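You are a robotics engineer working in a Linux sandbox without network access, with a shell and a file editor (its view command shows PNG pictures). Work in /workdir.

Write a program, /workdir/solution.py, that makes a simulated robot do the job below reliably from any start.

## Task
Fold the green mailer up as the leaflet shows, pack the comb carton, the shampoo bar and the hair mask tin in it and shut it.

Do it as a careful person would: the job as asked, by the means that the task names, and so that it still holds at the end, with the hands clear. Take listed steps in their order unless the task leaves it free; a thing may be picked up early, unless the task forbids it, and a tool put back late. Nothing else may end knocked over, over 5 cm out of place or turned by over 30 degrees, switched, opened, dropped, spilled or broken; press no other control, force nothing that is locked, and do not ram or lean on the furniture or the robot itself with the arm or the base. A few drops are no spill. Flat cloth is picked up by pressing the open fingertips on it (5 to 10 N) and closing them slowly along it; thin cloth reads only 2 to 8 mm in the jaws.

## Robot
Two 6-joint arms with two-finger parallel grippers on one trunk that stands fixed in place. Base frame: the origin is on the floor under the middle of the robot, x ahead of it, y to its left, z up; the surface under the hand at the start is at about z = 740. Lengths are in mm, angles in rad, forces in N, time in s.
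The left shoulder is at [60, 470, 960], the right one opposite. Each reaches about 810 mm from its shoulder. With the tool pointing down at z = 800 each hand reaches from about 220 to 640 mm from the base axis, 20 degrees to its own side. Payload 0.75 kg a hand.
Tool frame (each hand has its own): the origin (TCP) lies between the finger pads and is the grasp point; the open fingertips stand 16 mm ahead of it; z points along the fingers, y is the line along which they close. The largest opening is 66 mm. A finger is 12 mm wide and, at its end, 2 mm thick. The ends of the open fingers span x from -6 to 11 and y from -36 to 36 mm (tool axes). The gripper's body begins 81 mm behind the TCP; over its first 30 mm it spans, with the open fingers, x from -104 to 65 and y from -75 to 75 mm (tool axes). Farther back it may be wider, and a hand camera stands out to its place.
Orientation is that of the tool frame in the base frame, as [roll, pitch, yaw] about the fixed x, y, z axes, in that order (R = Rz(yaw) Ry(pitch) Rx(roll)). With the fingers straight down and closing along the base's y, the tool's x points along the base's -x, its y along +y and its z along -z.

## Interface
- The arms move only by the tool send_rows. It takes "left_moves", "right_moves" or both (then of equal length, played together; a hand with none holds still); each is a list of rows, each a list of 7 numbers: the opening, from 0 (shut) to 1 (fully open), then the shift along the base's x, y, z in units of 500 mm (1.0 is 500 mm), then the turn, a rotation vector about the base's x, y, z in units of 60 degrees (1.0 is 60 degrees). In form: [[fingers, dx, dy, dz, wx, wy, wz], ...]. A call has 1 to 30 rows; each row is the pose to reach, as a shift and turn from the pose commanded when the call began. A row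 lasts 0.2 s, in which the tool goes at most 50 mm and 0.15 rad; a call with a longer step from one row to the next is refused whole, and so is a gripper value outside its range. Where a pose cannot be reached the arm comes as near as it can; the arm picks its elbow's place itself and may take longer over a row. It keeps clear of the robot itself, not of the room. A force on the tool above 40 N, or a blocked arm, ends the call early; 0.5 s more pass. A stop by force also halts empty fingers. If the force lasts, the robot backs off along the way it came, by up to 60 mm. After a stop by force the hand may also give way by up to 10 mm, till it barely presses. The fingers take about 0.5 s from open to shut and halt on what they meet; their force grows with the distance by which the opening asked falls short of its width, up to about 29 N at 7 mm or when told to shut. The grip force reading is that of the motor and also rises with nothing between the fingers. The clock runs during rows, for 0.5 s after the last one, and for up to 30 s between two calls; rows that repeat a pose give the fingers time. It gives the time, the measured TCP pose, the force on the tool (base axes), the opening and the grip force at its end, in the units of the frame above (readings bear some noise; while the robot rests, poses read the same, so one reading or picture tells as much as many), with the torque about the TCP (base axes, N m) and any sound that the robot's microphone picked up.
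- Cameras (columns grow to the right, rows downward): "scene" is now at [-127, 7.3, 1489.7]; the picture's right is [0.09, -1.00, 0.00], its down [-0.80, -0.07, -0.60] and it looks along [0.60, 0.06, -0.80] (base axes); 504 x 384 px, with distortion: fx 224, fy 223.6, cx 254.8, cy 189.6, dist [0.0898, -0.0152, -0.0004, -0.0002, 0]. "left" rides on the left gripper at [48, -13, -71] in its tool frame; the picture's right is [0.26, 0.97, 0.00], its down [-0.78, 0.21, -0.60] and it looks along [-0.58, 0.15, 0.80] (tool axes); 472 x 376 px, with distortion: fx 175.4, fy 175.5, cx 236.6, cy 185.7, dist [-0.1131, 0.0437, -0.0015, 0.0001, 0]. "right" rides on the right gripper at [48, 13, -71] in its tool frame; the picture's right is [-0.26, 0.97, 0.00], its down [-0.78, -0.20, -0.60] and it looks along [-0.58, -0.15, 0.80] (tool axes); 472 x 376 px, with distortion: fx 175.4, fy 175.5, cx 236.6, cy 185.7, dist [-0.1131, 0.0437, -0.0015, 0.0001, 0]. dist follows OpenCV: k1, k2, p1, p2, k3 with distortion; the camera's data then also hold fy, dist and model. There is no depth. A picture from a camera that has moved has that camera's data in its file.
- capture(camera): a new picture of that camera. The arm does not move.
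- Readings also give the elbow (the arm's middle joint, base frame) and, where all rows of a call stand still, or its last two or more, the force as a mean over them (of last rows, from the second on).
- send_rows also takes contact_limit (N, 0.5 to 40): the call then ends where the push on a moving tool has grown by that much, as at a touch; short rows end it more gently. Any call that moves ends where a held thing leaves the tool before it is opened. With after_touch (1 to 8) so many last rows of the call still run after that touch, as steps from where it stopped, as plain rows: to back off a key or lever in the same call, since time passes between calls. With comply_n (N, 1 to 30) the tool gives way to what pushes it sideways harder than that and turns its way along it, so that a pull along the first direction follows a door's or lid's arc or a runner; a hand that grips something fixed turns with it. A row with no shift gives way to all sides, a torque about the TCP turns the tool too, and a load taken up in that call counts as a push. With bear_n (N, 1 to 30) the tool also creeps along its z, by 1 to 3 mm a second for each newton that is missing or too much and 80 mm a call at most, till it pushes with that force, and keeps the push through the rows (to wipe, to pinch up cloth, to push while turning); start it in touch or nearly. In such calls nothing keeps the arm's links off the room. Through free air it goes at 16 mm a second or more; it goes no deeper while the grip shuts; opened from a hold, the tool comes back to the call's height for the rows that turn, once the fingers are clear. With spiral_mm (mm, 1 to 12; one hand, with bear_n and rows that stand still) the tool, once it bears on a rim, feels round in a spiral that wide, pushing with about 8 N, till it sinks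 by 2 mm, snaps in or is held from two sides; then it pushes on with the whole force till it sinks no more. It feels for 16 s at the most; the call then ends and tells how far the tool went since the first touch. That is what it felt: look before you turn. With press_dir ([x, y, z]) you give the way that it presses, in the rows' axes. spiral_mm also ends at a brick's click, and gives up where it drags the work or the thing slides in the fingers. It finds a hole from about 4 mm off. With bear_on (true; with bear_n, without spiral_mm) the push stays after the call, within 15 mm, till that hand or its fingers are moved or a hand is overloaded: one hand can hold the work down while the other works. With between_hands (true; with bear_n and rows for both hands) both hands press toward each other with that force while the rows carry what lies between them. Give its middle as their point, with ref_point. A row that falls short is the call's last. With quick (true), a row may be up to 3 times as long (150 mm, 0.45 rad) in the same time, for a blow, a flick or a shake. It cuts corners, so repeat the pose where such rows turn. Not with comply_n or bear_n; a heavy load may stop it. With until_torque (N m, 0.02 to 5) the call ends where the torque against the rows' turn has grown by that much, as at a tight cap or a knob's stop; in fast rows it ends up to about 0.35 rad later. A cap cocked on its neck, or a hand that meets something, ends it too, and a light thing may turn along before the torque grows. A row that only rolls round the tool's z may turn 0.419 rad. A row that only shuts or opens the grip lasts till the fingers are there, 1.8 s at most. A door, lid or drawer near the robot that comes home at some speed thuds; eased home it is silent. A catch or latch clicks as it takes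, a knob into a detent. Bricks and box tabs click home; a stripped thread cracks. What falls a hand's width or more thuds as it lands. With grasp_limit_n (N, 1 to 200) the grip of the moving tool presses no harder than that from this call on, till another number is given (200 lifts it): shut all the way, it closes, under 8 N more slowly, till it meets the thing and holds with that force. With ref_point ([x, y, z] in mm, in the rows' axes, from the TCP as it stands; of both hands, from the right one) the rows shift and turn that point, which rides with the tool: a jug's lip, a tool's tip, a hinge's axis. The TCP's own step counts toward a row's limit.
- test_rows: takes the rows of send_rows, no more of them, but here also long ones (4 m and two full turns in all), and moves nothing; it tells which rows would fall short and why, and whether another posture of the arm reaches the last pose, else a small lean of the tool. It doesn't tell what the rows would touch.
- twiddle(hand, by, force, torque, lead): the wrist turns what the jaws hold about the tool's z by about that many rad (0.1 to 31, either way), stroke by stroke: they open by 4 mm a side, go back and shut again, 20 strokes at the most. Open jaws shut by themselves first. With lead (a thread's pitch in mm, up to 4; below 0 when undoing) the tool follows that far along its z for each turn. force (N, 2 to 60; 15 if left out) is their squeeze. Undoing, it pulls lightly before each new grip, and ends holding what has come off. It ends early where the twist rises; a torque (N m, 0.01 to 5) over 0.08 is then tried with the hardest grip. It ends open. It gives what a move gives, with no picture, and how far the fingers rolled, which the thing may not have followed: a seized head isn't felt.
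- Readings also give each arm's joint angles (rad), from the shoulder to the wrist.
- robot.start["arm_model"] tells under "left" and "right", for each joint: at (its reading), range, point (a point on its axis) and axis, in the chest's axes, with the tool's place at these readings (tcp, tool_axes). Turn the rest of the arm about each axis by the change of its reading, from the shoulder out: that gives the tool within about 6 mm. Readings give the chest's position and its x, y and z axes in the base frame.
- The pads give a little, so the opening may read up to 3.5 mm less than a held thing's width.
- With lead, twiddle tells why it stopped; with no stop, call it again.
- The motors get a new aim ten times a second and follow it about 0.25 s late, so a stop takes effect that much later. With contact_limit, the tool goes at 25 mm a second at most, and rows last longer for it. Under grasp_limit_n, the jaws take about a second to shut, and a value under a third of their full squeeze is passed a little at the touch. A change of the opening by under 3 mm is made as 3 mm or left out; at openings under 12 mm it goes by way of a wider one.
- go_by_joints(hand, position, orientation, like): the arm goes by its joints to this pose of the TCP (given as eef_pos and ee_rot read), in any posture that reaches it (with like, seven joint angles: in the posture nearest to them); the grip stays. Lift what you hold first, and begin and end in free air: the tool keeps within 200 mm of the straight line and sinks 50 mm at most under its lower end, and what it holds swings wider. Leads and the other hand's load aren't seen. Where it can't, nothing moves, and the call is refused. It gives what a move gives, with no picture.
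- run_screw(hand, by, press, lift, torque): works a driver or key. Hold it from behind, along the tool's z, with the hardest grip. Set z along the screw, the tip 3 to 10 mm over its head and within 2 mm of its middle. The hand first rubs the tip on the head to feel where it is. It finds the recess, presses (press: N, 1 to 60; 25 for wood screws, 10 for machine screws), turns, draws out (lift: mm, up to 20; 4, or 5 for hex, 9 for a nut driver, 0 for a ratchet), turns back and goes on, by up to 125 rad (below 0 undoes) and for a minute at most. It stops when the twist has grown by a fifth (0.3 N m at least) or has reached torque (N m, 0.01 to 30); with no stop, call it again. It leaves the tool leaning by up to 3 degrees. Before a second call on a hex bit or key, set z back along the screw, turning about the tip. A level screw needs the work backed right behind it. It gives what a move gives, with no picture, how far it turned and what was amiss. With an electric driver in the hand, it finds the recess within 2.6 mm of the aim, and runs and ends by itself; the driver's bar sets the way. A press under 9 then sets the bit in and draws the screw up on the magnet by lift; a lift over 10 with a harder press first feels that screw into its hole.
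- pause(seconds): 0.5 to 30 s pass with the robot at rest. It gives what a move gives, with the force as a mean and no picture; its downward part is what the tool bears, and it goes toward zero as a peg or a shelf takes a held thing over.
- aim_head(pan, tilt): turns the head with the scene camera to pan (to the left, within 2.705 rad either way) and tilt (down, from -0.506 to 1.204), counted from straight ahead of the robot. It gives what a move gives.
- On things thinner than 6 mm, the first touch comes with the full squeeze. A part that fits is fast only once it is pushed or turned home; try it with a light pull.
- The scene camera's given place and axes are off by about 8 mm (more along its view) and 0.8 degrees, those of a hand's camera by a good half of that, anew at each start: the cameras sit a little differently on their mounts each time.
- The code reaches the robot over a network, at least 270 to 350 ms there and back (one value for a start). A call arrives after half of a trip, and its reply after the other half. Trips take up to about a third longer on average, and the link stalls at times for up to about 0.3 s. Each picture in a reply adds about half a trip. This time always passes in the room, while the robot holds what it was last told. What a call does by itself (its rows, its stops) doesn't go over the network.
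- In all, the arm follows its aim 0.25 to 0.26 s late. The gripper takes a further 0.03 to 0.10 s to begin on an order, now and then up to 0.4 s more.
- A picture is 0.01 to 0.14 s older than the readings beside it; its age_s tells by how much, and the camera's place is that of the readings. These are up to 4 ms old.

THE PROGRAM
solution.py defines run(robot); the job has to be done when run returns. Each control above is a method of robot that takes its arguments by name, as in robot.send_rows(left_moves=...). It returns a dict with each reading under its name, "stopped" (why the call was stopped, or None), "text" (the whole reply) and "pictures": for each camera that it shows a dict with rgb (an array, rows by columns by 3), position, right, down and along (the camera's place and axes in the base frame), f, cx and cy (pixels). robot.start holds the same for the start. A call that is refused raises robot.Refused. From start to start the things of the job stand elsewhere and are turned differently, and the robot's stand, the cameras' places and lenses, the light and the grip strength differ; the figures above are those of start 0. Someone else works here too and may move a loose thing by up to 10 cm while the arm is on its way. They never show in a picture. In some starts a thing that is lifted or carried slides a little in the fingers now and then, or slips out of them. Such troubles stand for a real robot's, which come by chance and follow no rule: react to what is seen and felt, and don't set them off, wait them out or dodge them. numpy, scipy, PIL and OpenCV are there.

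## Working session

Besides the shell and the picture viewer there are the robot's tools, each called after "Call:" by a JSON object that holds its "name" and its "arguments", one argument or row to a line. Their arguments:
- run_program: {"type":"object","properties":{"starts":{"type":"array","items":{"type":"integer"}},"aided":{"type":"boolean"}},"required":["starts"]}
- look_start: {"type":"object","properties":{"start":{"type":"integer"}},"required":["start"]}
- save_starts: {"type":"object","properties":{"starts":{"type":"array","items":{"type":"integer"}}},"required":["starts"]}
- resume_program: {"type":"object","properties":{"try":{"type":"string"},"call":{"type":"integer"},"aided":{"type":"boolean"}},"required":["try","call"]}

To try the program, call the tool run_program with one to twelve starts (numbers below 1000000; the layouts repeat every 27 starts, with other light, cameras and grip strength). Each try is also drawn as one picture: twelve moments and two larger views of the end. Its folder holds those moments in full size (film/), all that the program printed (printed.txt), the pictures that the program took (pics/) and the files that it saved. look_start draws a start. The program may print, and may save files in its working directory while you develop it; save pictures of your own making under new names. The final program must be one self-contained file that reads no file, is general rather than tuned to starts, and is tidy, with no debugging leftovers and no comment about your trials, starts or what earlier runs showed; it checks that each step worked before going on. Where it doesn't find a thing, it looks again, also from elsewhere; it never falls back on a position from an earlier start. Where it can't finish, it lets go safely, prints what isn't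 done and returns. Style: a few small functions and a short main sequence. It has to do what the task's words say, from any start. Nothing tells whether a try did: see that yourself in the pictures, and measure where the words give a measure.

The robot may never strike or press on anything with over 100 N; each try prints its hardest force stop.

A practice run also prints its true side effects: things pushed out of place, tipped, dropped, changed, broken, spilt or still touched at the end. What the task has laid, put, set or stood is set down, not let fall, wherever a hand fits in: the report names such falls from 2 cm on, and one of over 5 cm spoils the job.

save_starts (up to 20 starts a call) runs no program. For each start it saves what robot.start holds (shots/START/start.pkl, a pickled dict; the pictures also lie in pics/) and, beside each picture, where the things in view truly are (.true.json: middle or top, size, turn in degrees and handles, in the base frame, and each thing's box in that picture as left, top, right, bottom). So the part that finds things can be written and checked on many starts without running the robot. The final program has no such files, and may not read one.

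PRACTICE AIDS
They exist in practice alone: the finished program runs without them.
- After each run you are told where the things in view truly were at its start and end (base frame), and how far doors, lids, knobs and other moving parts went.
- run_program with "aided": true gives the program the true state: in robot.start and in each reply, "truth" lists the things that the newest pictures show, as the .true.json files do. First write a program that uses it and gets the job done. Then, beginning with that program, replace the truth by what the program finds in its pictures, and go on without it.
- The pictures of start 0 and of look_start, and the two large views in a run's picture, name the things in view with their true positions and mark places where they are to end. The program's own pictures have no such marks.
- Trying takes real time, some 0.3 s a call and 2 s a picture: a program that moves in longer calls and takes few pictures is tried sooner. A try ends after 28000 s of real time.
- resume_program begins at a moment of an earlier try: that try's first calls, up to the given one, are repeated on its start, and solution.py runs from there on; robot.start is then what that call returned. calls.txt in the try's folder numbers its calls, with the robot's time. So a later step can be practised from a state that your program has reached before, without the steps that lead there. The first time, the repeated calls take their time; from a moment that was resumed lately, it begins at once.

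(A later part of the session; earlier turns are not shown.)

```bash
cd /workdir; cat src/c_model.py src/c_see.py src/c_track.py src/c_wares.py
```

```text
# ------------------------------------------------------------ mailer model
# The mailer's own frame: origin under the middle of its floor, x to its right, y to its lid.

def mirrored(half):
    return half + [(-x, y) for x, y in half[::-1]]


def panel_table():
    """name: (parent, point of the crease, direction in which the panel lies from it, outline)."""
    table = {
        "floor": (None, (0, 0), (0, 1), mirrored([(93, -59), (93, 59)])),
        "front": ("floor", (0, -59), (0, -1), mirrored([(10, -130), (90, -130), (90, -59)])),
        "back": ("floor", (0, 59), (0, 1), mirrored([(90, 59), (90, 130)])),
        "lid": ("back", (0, 130), (0, 1), mirrored([(82, 130), (82, 245)])),
        "tuck": ("lid", (0, 245), (0, 1), mirrored([(76, 245), (76, 290), (73.6, 299), (67, 305.6), (58, 308)]))}
    ear = [(90, 62.5), (143, 62.5), (143, 111), (118, 126.5), (90, 128)]
    for side, s in (("right", 1), ("left", -1)):
        for name, parent, outline in (
                ("front ear", "front", [(x, -y) for x, y in ear[::-1]]), ("back ear", "back", ear),
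                ("outer", "floor", [(93, -60.5), (164, -60.5), (164, 60.5), (93, 60.5)]),
                ("top", side + " outer", [(164, -57), (171, -57), (171, 57), (164, 57)]),
                ("inner", side + " top", [(171, -55), (241, -55), (241, 55), (171, 55)]),
                ("wing", "lid", [(82, 133), (96, 136), (108, 142), (125, 157), (143, 180), (143, 215), (82, 237)])):
            table[f"{side} {name}"] = (parent, (s * outline[0][0], 0), (s, 0), [(s * x, y) for x, y in outline[::s]])
    return table


PANELS = panel_table()


def panel_poses(angles):
    """For each panel, the move from its place in the flat blank to its place at these crease angles."""
    poses = {None: np.eye(4)}
    for name, (parent, point, way, _) in PANELS.items():
        crease = pose([*point, 1.5])
        poses[name] = poses[parent] @ crease @ pose(R=rot([way[1], -way[0], 0], angles.get(name, 0))) @ inv(crease)
    return poses


# ------------------------------------------------------------------ vision
# The mailer's own frame: origin under the middle of its floor, x to its right, y to its lid.

CARD = 3.0
HALF_OUTLINE = [
    [(10, -130), (90, -130)], [(92, -128), (118, -126.5), (143, -111), (143, -62.5)],
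    [(145, -60.5), (164, -60.5)], [(172, -55), (241, -55), (241, -46)], [(241, -17), (241, 17)],
    [(241, 46), (241, 55), (172, 55)], [(164, 60.5), (145, 60.5)],
    [(143, 62.5), (143, 111), (118, 126.5), (98, 128)],
    [(96, 136), (108, 142), (125, 157), (143, 180), (143, 215), (83, 237)],
    [(76, 247), (76, 290), (73.6, 299), (67, 305.6), (58, 308), (0, 308)]]


def outline_points(step=3.0):
    """Points on the flat blank's rim, and the rim's outward normals there."""
    points, normals = [], []
    for line in HALF_OUTLINE:
        for a, b in zip(np.array(line[:-1], float), np.array(line[1:], float)):
            n, d = max(int(np.linalg.norm(b - a) / step), 1), unit(b - a)
            for x, y in a + (np.arange(n)[:, None] + 0.5) / n * (b - a):
                points += [[x, y, CARD], [-x, y, CARD]]
                normals += [[d[1], -d[0], 0], [-d[1], -d[0], 0]]
    return np.array(points), np.array(normals)


RIM, RIM_OUT = outline_points()


def camera_pose(picture):
    return pose(picture["position"], frame(picture["along"], picture["right"]))


def project(picture, camera, points):
    """Pixels of points, for a camera whose pose is given in the points' frame."""
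    p = apply(inv(camera), points)
    depth = np.maximum(p[..., 2], 1e-3)
    x, y = np.clip(p[..., 0] / depth, -9, 9), np.clip(p[..., 1] / depth, -9, 9)
    k1, k2, p1, p2, _ = picture.get("dist", np.zeros(5))
    r = x * x + y * y
    k = 1 + k1 * np.minimum(r, 4) + k2 * np.minimum(r, 4) ** 2
    u = x * k + 2 * p1 * x * y + p2 * (r + 2 * x * x)
    v = y * k + p1 * (r + 2 * y * y) + 2 * p2 * x * y
    return np.stack([u * picture["f"] + picture["cx"], v * picture.get("fy", picture["f"]) + picture["cy"]], -1)


def sample(image, pixels, outside=0.0):
    return map_coordinates(image, [pixels[..., 1], pixels[..., 0]], order=1, cval=outside)


def greenness(picture):
    """Above 0.1 on the mailer, under -0.06 on the wood, near 0 on the robot."""
    rgb = cv2.GaussianBlur(picture["rgb"].astype(np.float32), (0, 0), 0.6)
    return (rgb[..., 1] - rgb[..., 0]) / (rgb[..., 1] + rgb[..., 0] + 25)


def rim_score(picture, cameras, inset):
    """For each camera pose (mailer's frame), how much of the rim has green inside and wood outside."""
    signed = cv2.GaussianBlur(np.clip((greenness(picture) - 0.02) * 10, -1, 1), (0, 0), 1.5)
    pairs = RIM[::3] + np.array([-inset, inset])[:, None, None] * RIM_OUT[::3]
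    values = sample(signed, np.array([project(picture, C, pairs) for C in cameras]))
    return (np.maximum(values[:, 0], 0) * np.maximum(-values[:, 1], 0)).sum(1)


def grid(*axes):
    return np.stack(np.meshgrid(*axes), -1).reshape(-1, len(axes))


def find_rim(picture, camera, green, reach):
    """The rim points that show near their projections: (points, pixels, normals in the picture)."""
    pixels = project(picture, camera, RIM)
    along = project(picture, camera, RIM + np.cross(RIM_OUT, Z)) - pixels
    normals = along[:, ::-1] * [1, -1] / (np.linalg.norm(along, axis=1, keepdims=True) + 1e-9)
    normals *= np.sign(np.sum(normals * (project(picture, camera, RIM + RIM_OUT) - pixels), 1, keepdims=True))
    s = np.arange(-reach - 2, reach + 2.01, 0.5)
    g = sample(green, pixels[:, None] + s[:, None] * normals[:, None], np.nan)
    drop = np.nan_to_num(np.where((g[:, :-8] > 0.1) & (g[:, 8:] < -0.05), g[:, 3:-5] - g[:, 5:-3], 0))
    weight = drop * (abs(np.arange(drop.shape[1]) - drop.argmax(1)[:, None]) <= 2)
    found = drop.max(1) > 0.03
    shift = (weight * s[4:-4]).sum(1)[found] / weight.sum(1)[found]
    return RIM[found], pixels[found] + shift[:, None] * normals[found], normals[found]


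def fit_blank(picture, camera, reaches=(10, 7, 5, 3, 3)):
    """The camera's pose in the flat blank's frame, a whitening matrix of its error, and the points that fit."""
    green = greenness(picture)
    for reach in reaches:
        points, pixels, normals = find_rim(picture, camera, green, reach)
        off = lambda C: np.sum((project(picture, C, points) - pixels) * normals, 1)
        for _ in range(3):
            r = off(camera)
            J = np.column_stack([(off(camera @ small(e)) - r) / 0.01 for e in np.eye(6) * 0.01])
            w = 1 / (1 + (5 * r / reach) ** 2)
            H = J.T @ (J * w[:, None]) + np.eye(6) * 0.01
            camera = camera @ small(-np.linalg.solve(H, J.T @ (w * r)))
    spread = np.linalg.inv(H) * 1.2 + np.diag([0.5, 0.5, 0.5, 0.1, 0.1, 0.1]) ** 2
    return camera, np.linalg.cholesky(np.linalg.inv(spread)).T, int((abs(r) < 0.8).sum())


def blank_from_hand(picture, camera, doubt):
    """Fits the blank from a camera pose (blank's frame) whose axes may be off by doubt degrees."""
    for span, count, inset in ((doubt, int(doubt) + 2, 9), (1.5, 4, 6)):
        steps = np.linspace(-span, span, count)
        tried = [camera @ small(np.r_[0, 0, 0, t]) for t in grid(steps, steps, steps)]
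        camera = tried[rim_score(picture, tried, inset).argmax()]
    return fit_blank(picture, camera)


# ------------------------------------------- the partly folded mailer's pose

def rays_of(picture, pixels):
    """Unit rays, in the camera's axes, through pixels."""
    if not len(pixels):
        return np.zeros((0, 3))
    K = np.array([[picture["f"], 0, picture["cx"]], [0, picture.get("fy", picture["f"]), picture["cy"]], [0, 0, 1]])
    flat_rays = cv2.undistortPointsIter(np.array(pixels, float).reshape(-1, 1, 2), K, np.array(picture["dist"], float),
                                        None, None, (cv2.TERM_CRITERIA_COUNT, 20, 0))[:, 0]
    rays = np.c_[flat_rays, np.ones(len(flat_rays))]
    return rays / np.linalg.norm(rays, axis=1, keepdims=True)


def green_border(picture, most=500):
    """The pixels at which the mailer's green meets the table's wood, and the way out of the green there."""
    green = greenness(picture)
    mask = np.uint8(green > 0.03)
    rows, columns = np.nonzero(mask - cv2.erode(mask, cv2.getStructuringElement(cv2.MORPH_CROSS, (3, 3))))
    slope = np.stack(np.gradient(cv2.GaussianBlur(green, (0, 0), 1.3))[::-1], -1)[rows, columns]
    out = -slope / (np.linalg.norm(slope, axis=1, keepdims=True) + 1e-9)
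    pixels = np.c_[columns, rows]
    line = lambda steps: pixels[:, None] + np.array(steps)[:, None] * out[:, None]
    g = sample(green, line([-2, 3, 5, 7]), np.nan)
    d = sample(picture["rgb"] @ np.array([-1.0, 1, 0]), line(np.arange(-2, 3.1, 0.5)))
    inside = np.clip((d - d[:, -1:]) / np.maximum(d[:, :1] - d[:, -1:], 1), 0, 1).sum(1) * 0.5 - 2.25
    good = np.flatnonzero((g[:, 0] > 0.1) & (g[:, 1:].max(1) < -0.05))
    good = good[::len(good) // most + 1]
    return pixels[good] + inside[good, None] * out[good], out[good]


SLOTS = [[(x - 2.4, y - 13), (x + 2.4, y - 13), (x + 2.4, y + 13), (x - 2.4, y + 13)]
         for x in (-85.9, 85.9) for y in (-31.5, 31.5)]
CORNERS = np.array([[[*outline[min(i, len(outline) - 1)], 0, 1] for i in range(10)]
                    for outline in SLOTS + [panel[3] for panel in PANELS.values()]], float)


def beyond(poses, eye, rays):
    """By what angle each ray from eye passes outside each panel; below 0 it meets the panel."""
    poses = poses[[0] * len(SLOTS) + list(range(len(poses)))]
    facing = np.sign(np.einsum("pi,pi->p", eye - poses[:, :3, 3], poses[:, :3, 2]) - CARD / 2)
    corners = CORNERS + np.where(facing > 0, CARD, 0)[:, None, None] * np.array([0, 0, 1, 0])
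    corners = np.einsum("pij,pkj->pki", poses[:, :3], corners) - eye
    normals = np.cross(corners, np.roll(corners, -1, 1)) * facing[:, None, None]
    size = np.linalg.norm(normals, axis=2, keepdims=True)
    slots, panels = np.split((normals / (size + 1e-9) @ rays.T - (size < 1e-6)).max(1), [len(SLOTS)])
    panels[0] = np.maximum(panels[0], -slots.min(0))
    return panels


class View:
    """A picture with the true pose of its camera."""

    def __init__(self, picture, camera):
        self.picture, self.camera = picture, camera
        border, out = green_border(picture)
        self.rays = rays_of(picture, border)
        self.out = rays_of(picture, border + out) - self.rays
        self.pixel = np.linalg.norm(self.out, axis=1)

    def misses(self, poses, shift=np.zeros(6), step=0.0):
        """By how many pixels the border, moved out by step, lies outside the panels."""
        camera = self.camera @ small(shift)
        rays = self.rays + np.reshape(step, (-1, 1)) * self.out
        return beyond(poses, camera[:3, 3], rays @ camera[:3, :3].T).min(0) / self.pixel


def placed(box, angles):
    poses = panel_poses(angles)
    return box @ np.array([poses[name] for name in PANELS])


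def fit_mailer(views, box, angles, doubts, slide=10):
    """The pose and crease angles that fit the views, their standard errors, and the share of the border that fits."""
    names = list(doubts)
    scale = np.array([slide, slide, slide / 2.5] + [doubts[name] for name in names])
    n, wobble = len(scale), np.array([0.7] * 3 + [0.2] * 3)

    def state(x):
        dx, dy, yaw, *folds = x[:n] * scale
        return (slid(box, dx, dy, yaw),
                {**angles, **{name: angles.get(name, 0) + fold for name, fold in zip(names, folds)}})

    x = np.zeros(n + 6 * len(views))
    for width in (16, 16, 12, 8, 8, 5, 3, 2, 1.5, 1.5):
        models = [placed(*state(x + e)) for e in np.eye(n + 1, len(x), -1) * 0.01]
        H, slope, fitting = np.eye(len(x)), x.copy(), []
        for i, view in enumerate(views):
            own = slice(n + 6 * i, n + 6 * i + 6)
            r = view.misses(models[0], x[own] * wobble)
            J = np.zeros((len(r), len(x)))
            J[:, :n] = np.transpose([view.misses(model, x[own] * wobble) - r for model in models[1:]]) / 0.01
            J[:, own] = np.transpose([view.misses(models[0], (x[own] + e) * wobble) - r for e in np.eye(6) * 0.1]) / 0.1
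            open_beyond = view.misses(models[0], x[own] * wobble, 4 - np.minimum(r, 0)) > np.maximum(r, 0) + 1
            w = open_beyond / (1 + (r / width) ** 2) ** 2 / (2 + width) ** 2 * (abs(J).max(1, initial=0) < 150)
            H += J.T @ (J * w[:, None])
            slope += J.T @ (w * r)
            fitting += list(open_beyond & (abs(r) < 2))
        x -= np.linalg.solve(H, slope)
    errors = np.sqrt(np.diag(np.linalg.inv(H)))[:n] * scale
    return *state(x), dict(zip(["x", "y", "yaw"] + names, errors)), np.mean(fitting or 0)


def inner_points(angles):
    """Points spread over all panels, in the mailer's frame."""
    cells, poses = grid(np.arange(-234, 240, 18.0), np.arange(-127, 308, 18.0)), panel_poses(angles)
    inside = lambda outline: [cv2.pointPolygonTest(np.float32(outline), tuple(c), False) > 0 for c in cells]
    return np.vstack([apply(poses[name], np.c_[cells, 0 * cells[:, 0]][inside(panel[3])]) for name, panel in PANELS.items()])


def search_mailer(picture, camera, angles, guess, span, turning):
    """The pose within span (mm) and turning (degrees) of a guess at which the mailer covers most green; or None."""
    green, points = greenness(picture), inner_points(angles)
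    signed = cv2.GaussianBlur(np.float32(green > 0.08) - np.float32(green < -0.06), (0, 0), 2)
    best = guess
    for step, reach, turns in ((20, span, turning), (6, 24, 10), (2, 6, 3)):
        shifts = np.arange(-reach, reach + 1, step)
        tried = [slid(best, *move) for move in grid(shifts, shifts, np.arange(-turns, turns + 0.1, step / 2.5))]
        scores = sample(signed, project(picture, camera, np.array([apply(T, points) for T in tried]))).mean(1)
        best = tried[scores.argmax()]
    return best if scores.max() > 0.4 else None


# --------------------------------------------------------------- the goods
# A good's own frame: origin under its middle, x along its length.

COMB, SHAMPOO, TIN = "comb carton", "shampoo bar", "hair mask tin"
GOODS = {COMB: (110, 42, 16), SHAMPOO: (72, 48, 20), TIN: (56, 56, 18)}
# The least and most redness, yellowness and lightness, beside the table's wood.
COLOURS = {COMB: ([-0.2, 0.33, -1.5], [0.25, 9, 9]), SHAMPOO: ([0.17, -9, -2], [9, -0.17, 9]),
           TIN: ([-0.35, -0.5, -0.02], [-0.1, -0.13, 9]), "wood": ([-0.09, -0.14, -0.7], [0.15, 0.15, 0.4])}


def colour_mask(picture, name):
    r, g, b = np.log(cv2.GaussianBlur(picture["rgb"].astype(np.float32), (0, 0), 0.7) + 8).transpose(2, 0, 1)
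    colour = np.stack([r - g, g - b, g], -1)
    wood = colour[(colour > [0.15, 0.2, 4.1]).all(-1) & (g - b < 0.65)]
    if len(wood):
        colour -= np.median(wood, axis=0)
    return np.float32(((colour > COLOURS[name][0]) & (colour < COLOURS[name][1])).all(-1))


def rim_of(name):
    """Points round a good's foot, and the outward normals there."""
    length, width, _ = GOODS[name]
    if name == TIN:
        normals = np.array([rot(Z, angle) @ X for angle in range(0, 360, 10)])
        return normals * (width / 2 - 1), normals
    sides = [(s * n * a / 2 + t * np.cross(Z, n) * b / 2, s * n) for n, a, b in ((X, length, width), (Y, width, length))
             for s in (-1, 1) for t in np.linspace(-0.75, 0.75, 9)]
    return np.array(sides).transpose(1, 0, 2)


def find_good(name, picture, camera, middle=(430, -200), span=(300, 600), foot=TABLE):
    """The pose of a good that stands at the height foot, within span of middle; or None."""
    mask, (points, normals), height = colour_mask(picture, name), rim_of(name), GOODS[name][2]
    cells = grid(*(np.arange(m - s, m + s, 6.0) for m, s in zip(middle, span)), [foot + height])
    cells = cells[sample(cv2.blur(mask, (5, 5)), project(picture, camera, cells)) > 0.2]
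    if not len(cells):
        return None
    mask = cv2.GaussianBlur(mask, (0, 0), 1)

    def scores(tried, inset):
        axes = Rotation.from_rotvec(np.radians(tried[:, 2:]) * Z).as_matrix().transpose(0, 2, 1)
        rim, out = points @ axes + np.c_[tried[:, :2], 0 * tried[:, 2] + foot][:, None], normals @ axes
        rim[..., 2] += height * ((np.sum(out * (camera[:3, 3] - rim), -1) < 0) | (name == TIN))
        inside, outside = (sample(mask, project(picture, camera, rim + d * out), d > 0) for d in (-inset, inset))
        return np.mean(inside * (1 - outside), axis=1)

    turning = name != TIN
    tried = np.array([[x, y, yaw] for x, y, _ in cells for yaw in range(0, 1 + 170 * turning, 15)])
    best = tried[scores(tried, 7).argmax()]
    for step, inset in ((2, 4), (0.7, 2), (0.3, 1.5)):
        tried = best + step * grid(range(-3, 4), range(-3, 4), np.arange(-3 * turning, 3 * turning + 1) * 1.5)
        best = tried[scores(tried, inset).argmax()]
    return pose([*best[:2], foot], rot(Z, best[2])) if scores(best[None], 6)[0] > 0.6 else None
```

```bash
cd /workdir; cat src/d_cal.py src/e_fold.py
```

```text
# ------------------------------------------------------------- calibration

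# Views of the blank: point looked at (mailer's frame), distance, lean outwards, lean aside, roll.
VIEWS = [(0, 40, 300, 5, 0, 0), (0, 0, 210, 25, 30, 30), (0, 60, 200, 25, 25, 100), (0, 100, 230, 25, -5, 150),
         (0, 40, 190, 30, -30, 70), (0, 20, 200, 10, -25, -30), (0, 60, 220, 10, 0, -110)]
HULL = np.array([[0, y, 16] for y in (-36, 36)] + [[-104, y, z] for y in (-25, 25) for z in (-81, -140)]
                + [[x, y, z] for x in (-35, 35) for y in (-75, 75) for z in (-81, -125)] + [[65, 0, -70]])


def leaning(hand, point, out, aside=0, roll=0):
    """Tool axes that lean away from the shoulder by out degrees, as seen from there towards point."""
    x, y = (point - shoulder(hand))[:2]
    return turn(Z * np.arctan2(y, x)) @ rot(Y, -out) @ rot(X, aside) @ DOWN @ rot(Z, roll)


def parked(hand):
    point = np.array([340.0, 340.0 * SIDE[hand], 980.0])
    return pose(point, leaning(hand, point, 10))


def view_pose(arm, target, distance, out, aside, roll, floor=TABLE + 50):
    """A pose from which the hand's camera has target in the half of its picture that the fingers leave free."""
    for more in range(0, 60, 5):
        R = leaning(arm.name, target, out + more, aside, roll)
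        camera = pose(R=R) @ CAMERA[arm.name]
        T = pose(target - apply(camera, distance * unit([0, -0.4, 1])), R)
        hull = apply(T, HULL)
        T[2, 3] += max(0, floor - hull[:, 2].min(), 880 - hull[hull[:, 0] < 215, 2].min(initial=880))
        if margin(arm.joints(T)) > 0.12 and hull[:, 0].max() < 630:
            return T
    return None


def by_joints(arm, T):
    """A path to T that is straight in the joints, but does not dip."""
    a, b, errors, height = arm.aim.copy(), arm.joints(T), arm.errors.copy(), arm.goal[2, 3]

    def way(u):
        tool = true_tool(arm.name, a + u * (b - a), errors)
        tool[2, 3] = max(tool[2, 3], mix(height, T[2, 3], u))
        return tool
    return way


def joints_of(hand, picture):
    return inverse(hand, camera_pose(picture) @ inv(CAMERA[hand]))


class Survey:
    """Finds the arms' errors and the flat blank's pose from the hand cameras' views of the blank."""

    def __init__(self, rig, guess):
        self.rig, self.guess, self.shift, self.views = rig, guess, np.zeros(3), []
        for hand in HANDS:
            rig[hand].errors = np.zeros(18)

    @property
    def blank(self):
        return slid(self.guess, *self.shift)

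    def add(self, hand, picture):
        q = joints_of(hand, picture)
        known = sum(view[0] == hand for view in self.views)
        expected = inv(self.blank) @ true_camera(hand, q, self.rig[hand].errors)
        camera, weights, count = blank_from_hand(picture, expected, (9, 7, 5, 3)[min(known, 3)])
        if count < 130:
            return False
        self.views.append((hand, q, camera, weights))
        self.solve()
        return True

    def solve(self):
        def residuals(x):
            errors, blank = dict(zip(HANDS, x[:36].reshape(2, 18) * ERROR_SPREAD)), slid(self.guess, *x[36:])
            return np.concatenate([x[:36], x[36:] / [12, 12, 1]]
                                  + [W @ local(blank @ C, true_camera(h, q, errors[h])) for h, q, C, W in self.views])

        x = descend(residuals, np.concatenate([self.rig[h].errors / ERROR_SPREAD for h in HANDS] + [self.shift]), 4)
        for hand, errors in zip(HANDS, x[:36].reshape(2, 18)):
            self.rig[hand].errors = errors * ERROR_SPREAD
        self.shift = x[36:]
        self.misfit = residuals(x)

    def look_round(self, hand):
        """Tells whether enough of the views showed the blank."""
        arm, s, good = self.rig[hand], SIDE[hand], 0
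        for x, y, distance, out, aside, roll in VIEWS:
            T = view_pose(arm, apply(self.blank, [x, y, 0]), distance, out, aside * s, roll * s)
            if T is not None:
                self.rig.go({hand: by_joints(arm, T)}, speed=200, rest=1)
                good += self.add(hand, self.rig.look(hand))
        self.rig.go({hand: by_joints(arm, parked(hand))}, speed=200)
        return good >= 4


def blank_in_scene(rig):
    """The flat blank's pose as the head's camera has it; the head turns if it has to."""
    for pan in (None, -0.5, 0.2):
        if pan is not None:
            rig.robot.aim_head(pan=pan, tilt=0.9)
        picture = rig.look("scene")
        blank = search_mailer(picture, camera_pose(picture), {}, flat(340, -130, -90), 220, 64)
        if blank is not None:
            return blank
    raise Failed("the flat mailer was not found")


def calibrate(rig):
    """Calibrates the arms. Gives the blank's pose and the correction for the head's camera."""
    for hand in HANDS:
        rig.home(hand, parked(hand))
    rig.robot.aim_head(pan=-0.22, tilt=0.9)
    after = blank_in_scene(rig)
    for _ in range(3):
        survey = Survey(rig, after)
        seen = survey.look_round(RIGHT) and survey.look_round(LEFT)
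        after = blank_in_scene(rig)
        if seen and apart(after, survey.guess) < 7:
            return survey.blank, survey.blank @ inv(after)
    raise Failed("the hands' cameras could not be calibrated on the flat mailer")


# ----------------------------------------------------------------- folding

STATION_FRONT = flat(360, -50, -142)
STATION = {LEFT: flat(368, -60, -119), RIGHT: flat(385, 20, -78)}


def axes(lean, toward, camera):
    """Tool axes: the fingers point down, by lean degrees towards one compass direction; the camera is on another."""
    return rot(Z, toward) @ rot(Y, -lean) @ DOWN @ rot(Z, toward + 180 - camera)


def tip_at(point, R, tip=TIP):
    return pose(np.array(point, float) - R @ tip, R)


def lower_tip(R, opening):
    return TIP - np.sign(R[2, 1]) * (opening / 2 + 1) * Y


def through(points, u):
    """The point at 0..1 of a line through evenly timed points."""
    return np.array([np.interp(u, np.linspace(0, 1, len(points)), column) for column in np.transpose(points)])


# Pushing the left back ear in: its angle, the tip's height, and the tool's lean, heading and camera side.
SWEEP = np.array([(0, 35, 52, 20, 172), (28, 35, 50, 30, 163), (50, 35, 41, 40, 150), (75, 35, 34, 50, 135),
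                  (100, 36, 30, 60, 120), (130, 38, 30, 72, 105), (165, 40, 38, 78, 95)], float)


STATION_LID = flat(405, -15, -90)


class Job:
    def __init__(self, rig):
        self.rig, self.angles, self.goods = rig, {}, {}
        self.box, self.head_error = calibrate(rig)

    def on(self, name, angles):
        """The pose of a panel, with some creases at other angles than they have."""
        return self.box @ panel_poses({**self.angles, **angles})[name]

    def shot(self, camera):
        """A new picture, and the true pose of its camera."""
        picture = self.rig.look(camera)
        if camera == "scene":
            return picture, self.head_error @ camera_pose(picture)
        return picture, true_camera(camera, joints_of(camera, picture), self.rig[camera].errors)

    def locate(self, hands=HANDS, doubts={}, slide=10):
        """Corrects the mailer's pose and the doubtful crease angles from the hands' cameras."""
        views = [View(*self.shot(hand)) for hand in hands]
        self.box, self.angles, self.errors, self.share = fit_mailer(views, self.box, self.angles, doubts, slide)

    def travel(self, hand, T, opening):
        self.rig.go({hand: by_joints(self.rig[hand], T)}, speed=200, opening={hand: opening})
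        self.rig.settle(hand)

    def park(self, hand):
        self.rig.go({hand: by_joints(self.rig[hand], parked(hand))}, speed=200)

    def back_off(self, hand, distance=50, opening=None):
        arm = self.rig[hand]
        self.rig.go({}, opening={hand: arm.opening if opening is None else opening}, push={hand: [0, 0, 0]}, rest=1)
        self.rig.go({hand: arm.goal @ pose([0, 0, -distance])})

    def hold_floor(self, hand, x, y, R, force=17):
        self.travel(hand, self.box @ tip_at([x, y, 85], R), 0)
        self.rig.go({hand: self.box @ tip_at([x, y, 2], R)})
        self.rig.go({}, push={hand: [0, 0, -force]}, rest=1)

    def peel_ear(self):
        """One fingertip presses beside the right back ear's crease, the other lifts its edge by friction."""
        rig, ear = self.rig, "right back ear"
        grip = lambda angle, z, shift: pose([0, 0, z]) @ self.on(ear, {ear: angle}) @ tip_at(
            [146.5 - shift, 88, 0], axes(2.9, 180, 270), TIP - 30 * Y)
        top = max(a for a in range(25, 51, 5) if a == 25 or margin(rig[RIGHT].joints(grip(a, 6, 0))) > 0.06)
        self.travel(RIGHT, grip(-1.5, 25, 0), 60)
        rig.go({RIGHT: grip(-1.5, -1, 0)}, speed=40)
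        rig.go({}, push={RIGHT: [0, 0, -11]}, rest=1)
        self.note("down")
        rig.go({RIGHT: lambda u: grip(mix(-1.5, 2, u), -2, 2 * u)}, speed=4, opening={RIGHT: 40})
        rig.go({RIGHT: lambda u: grip(mix(2, top, u), -2, 2.5)}, speed=60)
        rig.run(grasp_limit_n=7)
        self.note("peeled %d" % top, RIGHT)
        rig.go({RIGHT: grip(top, 6, 2.5)}, opening={RIGHT: rig[RIGHT].gap + 6}, push={RIGHT: [0, 0, 0]}, rest=1)
        rig.go({RIGHT: grip(top / 2, 55, 0)})
        rig.run(grasp_limit_n=200)
        self.angles[ear] = 18
        self.locate([RIGHT], {ear: 12})

    def ear_grip(self, angle, radius=37):
        ear = "right back ear"
        return self.on(ear, {ear: angle}) @ tip_at([90 + radius, 88, 1.5], axes(90, 180, 270))

    def pinch_ear(self):
        rig, R = self.rig, axes(50, 180, 270)
        low = lambda x, z: self.box @ tip_at([x, 88, z], R, lower_tip(R, 26))
        self.travel(RIGHT, low(152, 30), 26)
        rig.go({RIGHT: low(150, 5)}, speed=60)
        rig.go({RIGHT: low(129, 5)}, speed=40)
        self.note("under", RIGHT)
        rig.go({RIGHT: self.ear_grip(40)}, speed=20, opening={RIGHT: 0}, rest=2)
        self.note("pinched", RIGHT)
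        rig.go({RIGHT: lambda u: self.ear_grip(mix(40, 90, u))})
        self.angles["right back ear"] = 90

    def carry(self, hand, goal, limit=None, lift=4):
        """Slides the held mailer over the table."""
        grip, start = inv(self.box) @ self.rig[hand].goal, self.box
        def way(u):
            box = between(start, goal, u)
            back = min(0, limit - apply(box, RIM)[:, 0].max()) if limit else 0
            return pose([back, 0, lift * min(1, 8 * u, 8 - 8 * u)]) @ box @ grip
        self.rig.go({hand: way}, speed=70)
        self.box = way(1) @ inv(grip)

    def tilt(self, hand, point, axis, degrees, grip):
        """Tips the held mailer about a line of its own frame."""
        self.rig.go({hand: self.box @ pose(point, rot(axis, degrees)) @ pose(-np.array(point, float)) @ grip}, speed=50)

    def raise_front_wall(self):
        rig, R, x = self.rig, axes(50, 55, -35), -24
        grip = inv(self.box) @ rig[RIGHT].goal
        rig.go({RIGHT: self.ear_grip(120)}, rest=3)
        rig.go({RIGHT: self.box @ grip})
        low = lambda y, z: self.box @ tip_at([x, y, z], R, lower_tip(R, 40))
        self.travel(LEFT, low(-150, 35), 40)
        self.tilt(RIGHT, [0, 300, 0], X, -3.2, grip)
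        rig.go({LEFT: low(-148, 4)}, speed=60)
        self.note("lifted", "scene", LEFT)
        rig.go({LEFT: low(-117, 4)}, speed=50)
        self.tilt(RIGHT, [0, 300, 0], X, 0, grip)
        self.back_off(RIGHT, 45, 24)
        self.angles.update({"front": 10, "right back ear": 59})
        self.box = self.box @ pose([-3, 4, 0])
        self.hold_floor(RIGHT, -12, 45, axes(25, -125, -35))
        self.locate(HANDS, {"front": 8, "right back ear": 10})
        arc = lambda angle, opening: self.box @ tip_at(
            apply(panel_poses({"front": angle})["front"], [x, -117, -1]), R, lower_tip(R, opening))
        rig.go({LEFT: lambda u: arc(mix(10, 70, u), 40)}, speed=70)
        rig.go({LEFT: arc(75, 22)}, opening={LEFT: 22})
        self.angles["front"] = 70
        self.locate(HANDS, {"front": 10})
        self.keep()
        for a, b in ((75, 100), (100, 120), (120, 135), (135, 145), (145, 150), (150, 155)):
            rig.go({LEFT: lambda u: arc(mix(a, b, u), 22)}, speed=70, rest=2)
            self.note("over %d" % b, RIGHT)
        self.angles["front"] = 85
        rig.go({LEFT: lambda u: arc(mix(155, 80, u), 22)}, speed=100)
        self.back_off(LEFT, 70)
        self.back_off(RIGHT, 100)
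        self.locate(HANDS, {"front": 12, "left front ear": 8, "right front ear": 8})

    def back_grip(self, angle, lean=62, out=0):
        return self.on("back", {"back": angle}) @ tip_at([90, 66, 39], axes(lean, -90, 90)) @ pose([0, 0, -out])

    def raise_back_wall(self):
        """The right hand swings the wall up by its ear, and goes on holding that ear."""
        rig, ear = self.rig, "right back ear"
        aside = lambda x, z=0: self.box @ pose([x, 0, z]) @ inv(self.box)
        self.travel(RIGHT, aside(14, 45) @ self.back_grip(0, out=20), 60)
        self.locate(HANDS, {ear: 10})
        rig.go({RIGHT: aside(14) @ self.back_grip(0)})
        self.angles[ear] = 90
        rig.go({RIGHT: self.back_grip(0)}, speed=30, opening={RIGHT: 30})
        rig.go({}, opening={RIGHT: 0}, rest=4)
        self.note("pinched", RIGHT, LEFT)
        for angle, force in ((45, 0), (70, 5), (92, 10)):
            start, self.angles["back"] = self.angles.get("back", 0), angle
            rig.go({RIGHT: lambda u: self.back_grip(mix(start, angle, u))}, speed=60, push={RIGHT: [0, 0, -force]})
            self.note("back %d" % angle, LEFT, RIGHT)
        self.angles["back"] = 90

    def swing_back(self, angle, force=0):
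        """Turns the back wall by its held ear; the table bears the floor."""
        start = self.angles["back"]
        grip = inv(self.on("back", {})) @ self.rig[RIGHT].goal
        self.rig.go({RIGHT: lambda u: self.on("back", {"back": mix(start, angle, u)}) @ grip}, speed=70,
                    push={RIGHT: [0, 0, -min(force, 7)]})
        self.rig.go({}, push={RIGHT: [0, 0, -force]}, rest=1)
        self.angles["back"] = angle

    def fold_back_ear(self, hand):
        """Shut fingertips push the ear in from under the lid's wing, far enough for it to stay."""
        rig, s, ear = self.rig, -SIDE[hand], hand + " back ear"
        def at(angle, out=0):
            height, lean, *ways = (np.interp(angle, SWEEP[:, 0], column) for column in SWEEP.T[1:])
            point = apply(panel_poses({**self.angles, ear: angle})[ear], [s * (132 + out), 59 + height, -5])
            return self.box @ tip_at(point, axes(lean, *(90 + s * (90 - np.array(ways)))))
        start = self.angles.get(ear, 0) - 16
        self.travel(hand, pose([0, 0, 40]) @ at(start, 25), 0)
        rig.go({hand: at(start)})
        for end, wall, force in ((65, 92, 22), (110, 87, 10), (165, 92, 22)):
            if hand == LEFT:
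                self.swing_back(wall, force)
            self.angles[ear] = end
            rig.go({hand: lambda u: at(mix(start, end, u))}, speed=70, rest=5 * (end == 165))
            self.note("ear %d" % end, hand)
            start = end
        self.angles[ear] = 95
        rig.go({hand: lambda u: at(mix(165, 110, u))})
        rig.go({hand: pose([0, 0, 60]) @ at(105)})
        self.locate([hand], {"back": 3})

    def fold_front_ear(self, hand, most=162):
        """Pinches the ear from above and turns it in, far enough for it to stay."""
        rig, ear = self.rig, hand + " front ear"
        grip = lambda angle, up=0: pose([0, 0, up]) @ self.on(ear, {ear: angle}) @ tip_at(
            [-SIDE[hand] * 129, -110, 1.5], rot(Z, SIDE[hand] * 11) @ axes(90, 90, 0))
        start = self.angles.get(ear, 0)
        self.travel(hand, grip(start, 45), 44)
        self.locate(HANDS, {ear: 8, "front": 3})
        start = self.angles[ear]
        rig.go({hand: grip(start)}, speed=60)
        rig.go({}, opening={hand: 0}, rest=4)
        self.note("pinched", hand)
        for a, b in ((start, 45), (45, 100), (100, 140), (140, most)):
            self.angles[ear] = b
            rig.go({hand: lambda u: grip(mix(a, b, u))}, rest=5 * (b == most))
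            self.note("ear %d" % b, hand)
        self.angles[ear] = 85
        rig.go({hand: lambda u: grip(mix(most, 85, u))})
        rig.go({}, opening={hand: 14}, rest=2)
        rig.go({hand: grip(85, 45)})
        self.note("done", hand)

    def side_pose(self, hand, x, z, lean=43, opening=0):
        """The tool with its inner fingertip x out from the middle and z high, leaning outwards."""
        s = -SIDE[hand]
        R = rot(X, 8) @ axes(lean, 90 + 90 * s, 90 - s * np.interp(lean, [0, 30, 43], [0, 35, 90]))
        return self.box @ tip_at([s * x, -10, z], R, TIP - s * np.sign(R[0, 1]) * opening / 2 * Y)

    def follow(self, hand, keys, steps):
        for u in np.arange(1, steps + 1) / steps:
            key = through(keys, u)
            self.rig.go({hand: self.side_pose(hand, *key)}, speed=100, opening={hand: key[3]})

    def curl_side(self, hand):
        rig, s = self.rig, -SIDE[hand]
        other = HANDS[hand == LEFT]
        outer, top, inner = (f"{hand} {name}" for name in ("outer", "top", "inner"))
        at = lambda *key: self.side_pose(hand, *key)
        arc = lambda angle, r: (96 + r * cos(angle), r * sin(angle), 43, 0)
        grip = inv(self.box) @ rig[other].goal
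        self.travel(hand, at(262, 45), 0)
        self.tilt(other, [-s * 93, 0, 0], Y, -s * 5, grip)
        rig.go({hand: at(258, 5)}, speed=60)
        rig.go({hand: at(230, 5)}, speed=50)
        rig.go({hand: at(*arc(12, 132))}, speed=50)
        self.tilt(other, [-s * 93, 0, 0], Y, 0, grip)
        self.note("under", hand)
        self.angles[outer] = 90
        self.follow(hand, [arc(*point) for point in ((12, 132), (28, 126), (42, 110), (55, 85), (68, 62), (80, 58), (92, 55))], 18)
        self.note("outer", hand)
        self.follow(hand, [arc(92, 55), (100, 112, 34, 0), (98, 114, 30, 64)], 8)
        self.angles.update({top: 45, inner: 45})
        self.follow(hand, [(98, 114, 30, 64), (75, 110, 28, 64), (52, 97, 25, 64), (38, 80, 22, 64)], 9)
        self.note("over", hand, other)
        self.angles.update({top: 90, inner: 90})

    def lock_side(self, hand):
        """The jaws squeeze the inner wall against the outer one, and push it down till both tabs have clicked."""
        rig = self.rig
        rig.heard = ""
        self.follow(hand, [(38, 80, 22, 64), (35, 60, 14, 63), (37, 38, 6, 60), (44, 22, 2, 53), (56, 11, 0, 40),
                           (66, 8, 0, 30), (73, 8, 0, 23)], 18)
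        self.note("squeezed", hand)
        rig.go({hand: self.side_pose(hand, 85, 12, 0, 10)}, speed=50, opening={hand: 0}, rest=4)
        self.note("shut", hand)
        rig[hand].aim = rig[hand].q.copy()
        for opening, force in ((0, 20), (7, 20), (7, 26)):
            rig.go({}, opening={hand: opening}, rest=3)
            rig.go({}, push={hand: [0, 0, -force]}, rest=6)
            self.note("pressed", hand)
            rig.go({}, push={hand: [0, 0, -5]}, opening={hand: opening}, rest=1)
            if rig.heard.count("click") >= 2:
                break
        rig.go({}, opening={hand: 0}, rest=3)
        self.angles.update({hand + " top": 81, hand + " inner": 99, hand + " front ear": 90, hand + " back ear": 90})

    def hold_wall(self, hand, force=10):
        grip = lambda out: self.box @ tip_at([-SIDE[hand] * 88.5, -30, 54], axes(26, 90, 90)) @ pose([0, 0, -out])
        self.travel(hand, grip(65), 36)
        self.rig.go({hand: grip(0)}, speed=60)
        self.rig.go({}, opening={hand: 0}, rest=3)
        self.rig.go({}, push={hand: [0, 0, -force]}, rest=1)

    def crease_tuck(self, hand):
        """Bends the tuck by its side edge."""
        rig, s = self.rig, -SIDE[hand]
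        grip = lambda angle, out=0: self.on("tuck", {"tuck": angle}) @ tip_at(
            [s * 51, 270, 1.5], axes(90, 270 - 60 * s, 270 - 150 * s)) @ pose([0, 0, -out])
        self.travel(hand, grip(0, 60), 50)
        rig.go({hand: grip(0)}, speed=60)
        rig.go({}, opening={hand: 0}, rest=4)
        self.note("pinched", hand)
        for a, b in ((0, 60), (60, 120)):
            self.angles["tuck"] = b
            rig.go({hand: lambda u: grip(mix(a, b, u))}, rest=3)
            self.note("tuck %d" % b, hand)
        self.angles["tuck"] = 65
        rig.go({hand: lambda u: grip(mix(120, 65, u))})
        rig.go({}, opening={hand: 20}, rest=2)
        rig.go({hand: grip(65, 70)})
        self.note("tuck", hand)

    def astride(self, hand, lid, tuck, pitch, r, up=0):
        """The tool with one fingertip on the tuck, r from its crease, and one on the lid; and its opening."""
        s = -SIDE[hand]
        tip = apply(panel_poses({**self.angles, "lid": lid, "tuck": tuck})["tuck"], [s * 20, 245 + r, -1.5])
        R = rot(X, pitch) @ axes(20, 90 + 90 * s, 90 - 90 * s)
        opening = min(OPEN, (r * sin(tuck) + 3) / cos(lid - pitch))
        return self.box @ tip_at(tip + up * Z, R, TIP - np.sign(R[1, 1]) * opening / 2 * Y), opening

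    def trace(self, hand, shape, keys, speed=70):
        """Goes through the poses and openings that shape gives along a line of keys."""
        for u in np.linspace(0, 1, 4 * len(keys) - 3)[1:]:
            T, opening = shape(hand, *through(keys, u))
            self.rig.go({hand: T}, speed=speed, opening={hand: opening})

    def on_lid(self, hand, lid, pitch, opening, up=0):
        """The tool with its hind fingertip on the lid; and its opening."""
        s = -SIDE[hand]
        tip = apply(panel_poses({**self.angles, "lid": lid})["lid"], [s * 20, 207, -1.5])
        R = rot(X, pitch) @ axes(20, 90 + 90 * s, 90 - 90 * s)
        return self.box @ tip_at(tip + up * Z, R, TIP + np.sign(R[1, 1]) * opening / 2 * Y), opening

    def shut_lid(self, hand):
        """The jaws come down astride the bent tuck, steer it in behind the front wall, and press the lid home."""
        rig = self.rig
        self.travel(hand, *self.astride(hand, 0, 62, 0, 46, 30))
        keys = [(0, 62, 0, 46, 30), (0, 62, 0, 46, 0), (5, 95, 0, 44, 0), (15, 124, 0, 41, 0), (30, 126, 0, 38, 0),
                (45, 126, 17, 38, 0), (58, 126, 28, 38, 0), (66, 124, 33, 37, 0)]
        for a, b in zip(keys, keys[1:]):
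            self.trace(hand, self.astride, [a, b], 50)
            rig.go({}, push={hand: [0, 0, -5]})
            self.note("lid %d %d" % b[:2], hand)
        self.trace(hand, self.on_lid, [(66, 33, 40), (68, 10, 66)], 40)
        self.note("opened", hand, LEFT)
        self.trace(hand, self.on_lid, [(68, 10, 66), (80, 10, 66), (90, 10, 66)], 30)
        self.note("90", hand, LEFT)
        rig.go({}, push={hand: [0, 0, -12]}, rest=6)
        self.note("push", hand, LEFT)
        rig.go({}, push={hand: [0, 0, 0]}, rest=1)
        rig.go({hand: self.on_lid(hand, 90, 10, 66, 60)[0]}, speed=40)
        self.note("off", hand, LEFT, "scene")

    def fold_wing(self, hand):
        """From the side, the front finger sweeps the wing round; then the jaws squeeze it against the lid."""
        rig, s, wing = self.rig, -SIDE[hand], hand + " wing"
        def at(angle, out=0):
            tip = apply(panel_poses({**self.angles, wing: angle})[wing], [s * 128, 184, -1.5])
            R = axes(75, 90 + 90 * s, 90 + 90 * s)
            opening = np.clip(64 - tip[1] + (175 - angle) / 6, 0, OPEN)
            return self.box @ tip_at(tip, R, TIP - np.sign(R[1, 1]) * opening / 2 * Y) @ pose([0, 0, -out]), opening
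        self.travel(hand, *at(-25, 50))
        for angle in range(-25, 176, 10):
            T, opening = at(angle)
            self.angles[wing] = max(angle, 0)
            rig.go({hand: T}, speed=70, opening={hand: opening})
            if angle in (45, 95, 135):
                self.note("wing %d" % angle, hand)
        rig.go({}, opening={hand: 0}, rest=6)
        self.note("flat", hand)
        for angle in range(175, 85, -20):
            T, opening = at(angle)
            rig.go({hand: T}, opening={hand: opening})
        self.angles[wing] = 95
        rig.go({hand: at(95, 50)[0]})
        self.note("free", hand)

    def watch(self, hand):
        """Puts a free hand where its camera sees the mailer's side."""
        s = -SIDE[hand]
        self.travel(hand, self.box @ tip_at([s * 190, -20, 130], axes(20, 90 + s * 50, 90 - s * 40)), 0)

    def raise_walls(self):
        self.peel_ear()
        self.pinch_ear()
        self.carry(RIGHT, STATION_FRONT, 640)
        self.locate()
        self.raise_front_wall()
        self.keep()
        self.raise_back_wall()
        self.swing_back(46)
        self.keep()

    def left_side(self):
        self.angles.update({"left front ear": -20, "right front ear": -20})
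        self.carry(RIGHT, STATION[LEFT], lift=6)
        self.watch(LEFT)
        self.swing_back(92, 22)
        self.locate()
        self.fold_back_ear(LEFT)
        self.swing_back(50, 2)
        self.fold_front_ear(LEFT)
        self.swing_back(83, 7)
        self.locate(HANDS, {"back": 4})
        self.keep()
        self.curl_side(LEFT)
        self.lock_side(LEFT)
        self.keep()

    def right_side(self):
        rig = self.rig
        self.back_off(RIGHT, 70, 16)
        self.angles["right back ear"] = 65
        self.locate(HANDS, {"back": 4, "right back ear": 10})
        rig.go({}, push={LEFT: [0, 0, 0]}, rest=1)
        self.carry(LEFT, STATION[LEFT], lift=2)
        rig.go({}, push={LEFT: [0, 0, -10]}, rest=1)
        self.locate()
        self.fold_back_ear(RIGHT)
        self.fold_front_ear(RIGHT)
        self.keep()
        rig.go({}, push={LEFT: [0, 0, 0]}, rest=1)
        self.park(RIGHT)
        self.carry(LEFT, STATION[RIGHT])
        rig.go({}, push={LEFT: [0, 0, -6]}, rest=1)
        self.watch(RIGHT)
        self.locate(HANDS, {"back": 3})
        self.curl_side(RIGHT)
        self.lock_side(RIGHT)
        self.back_off(RIGHT, 80, 20)
        self.angles.update({"front": 89, "back": 89})
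        self.keep()
```

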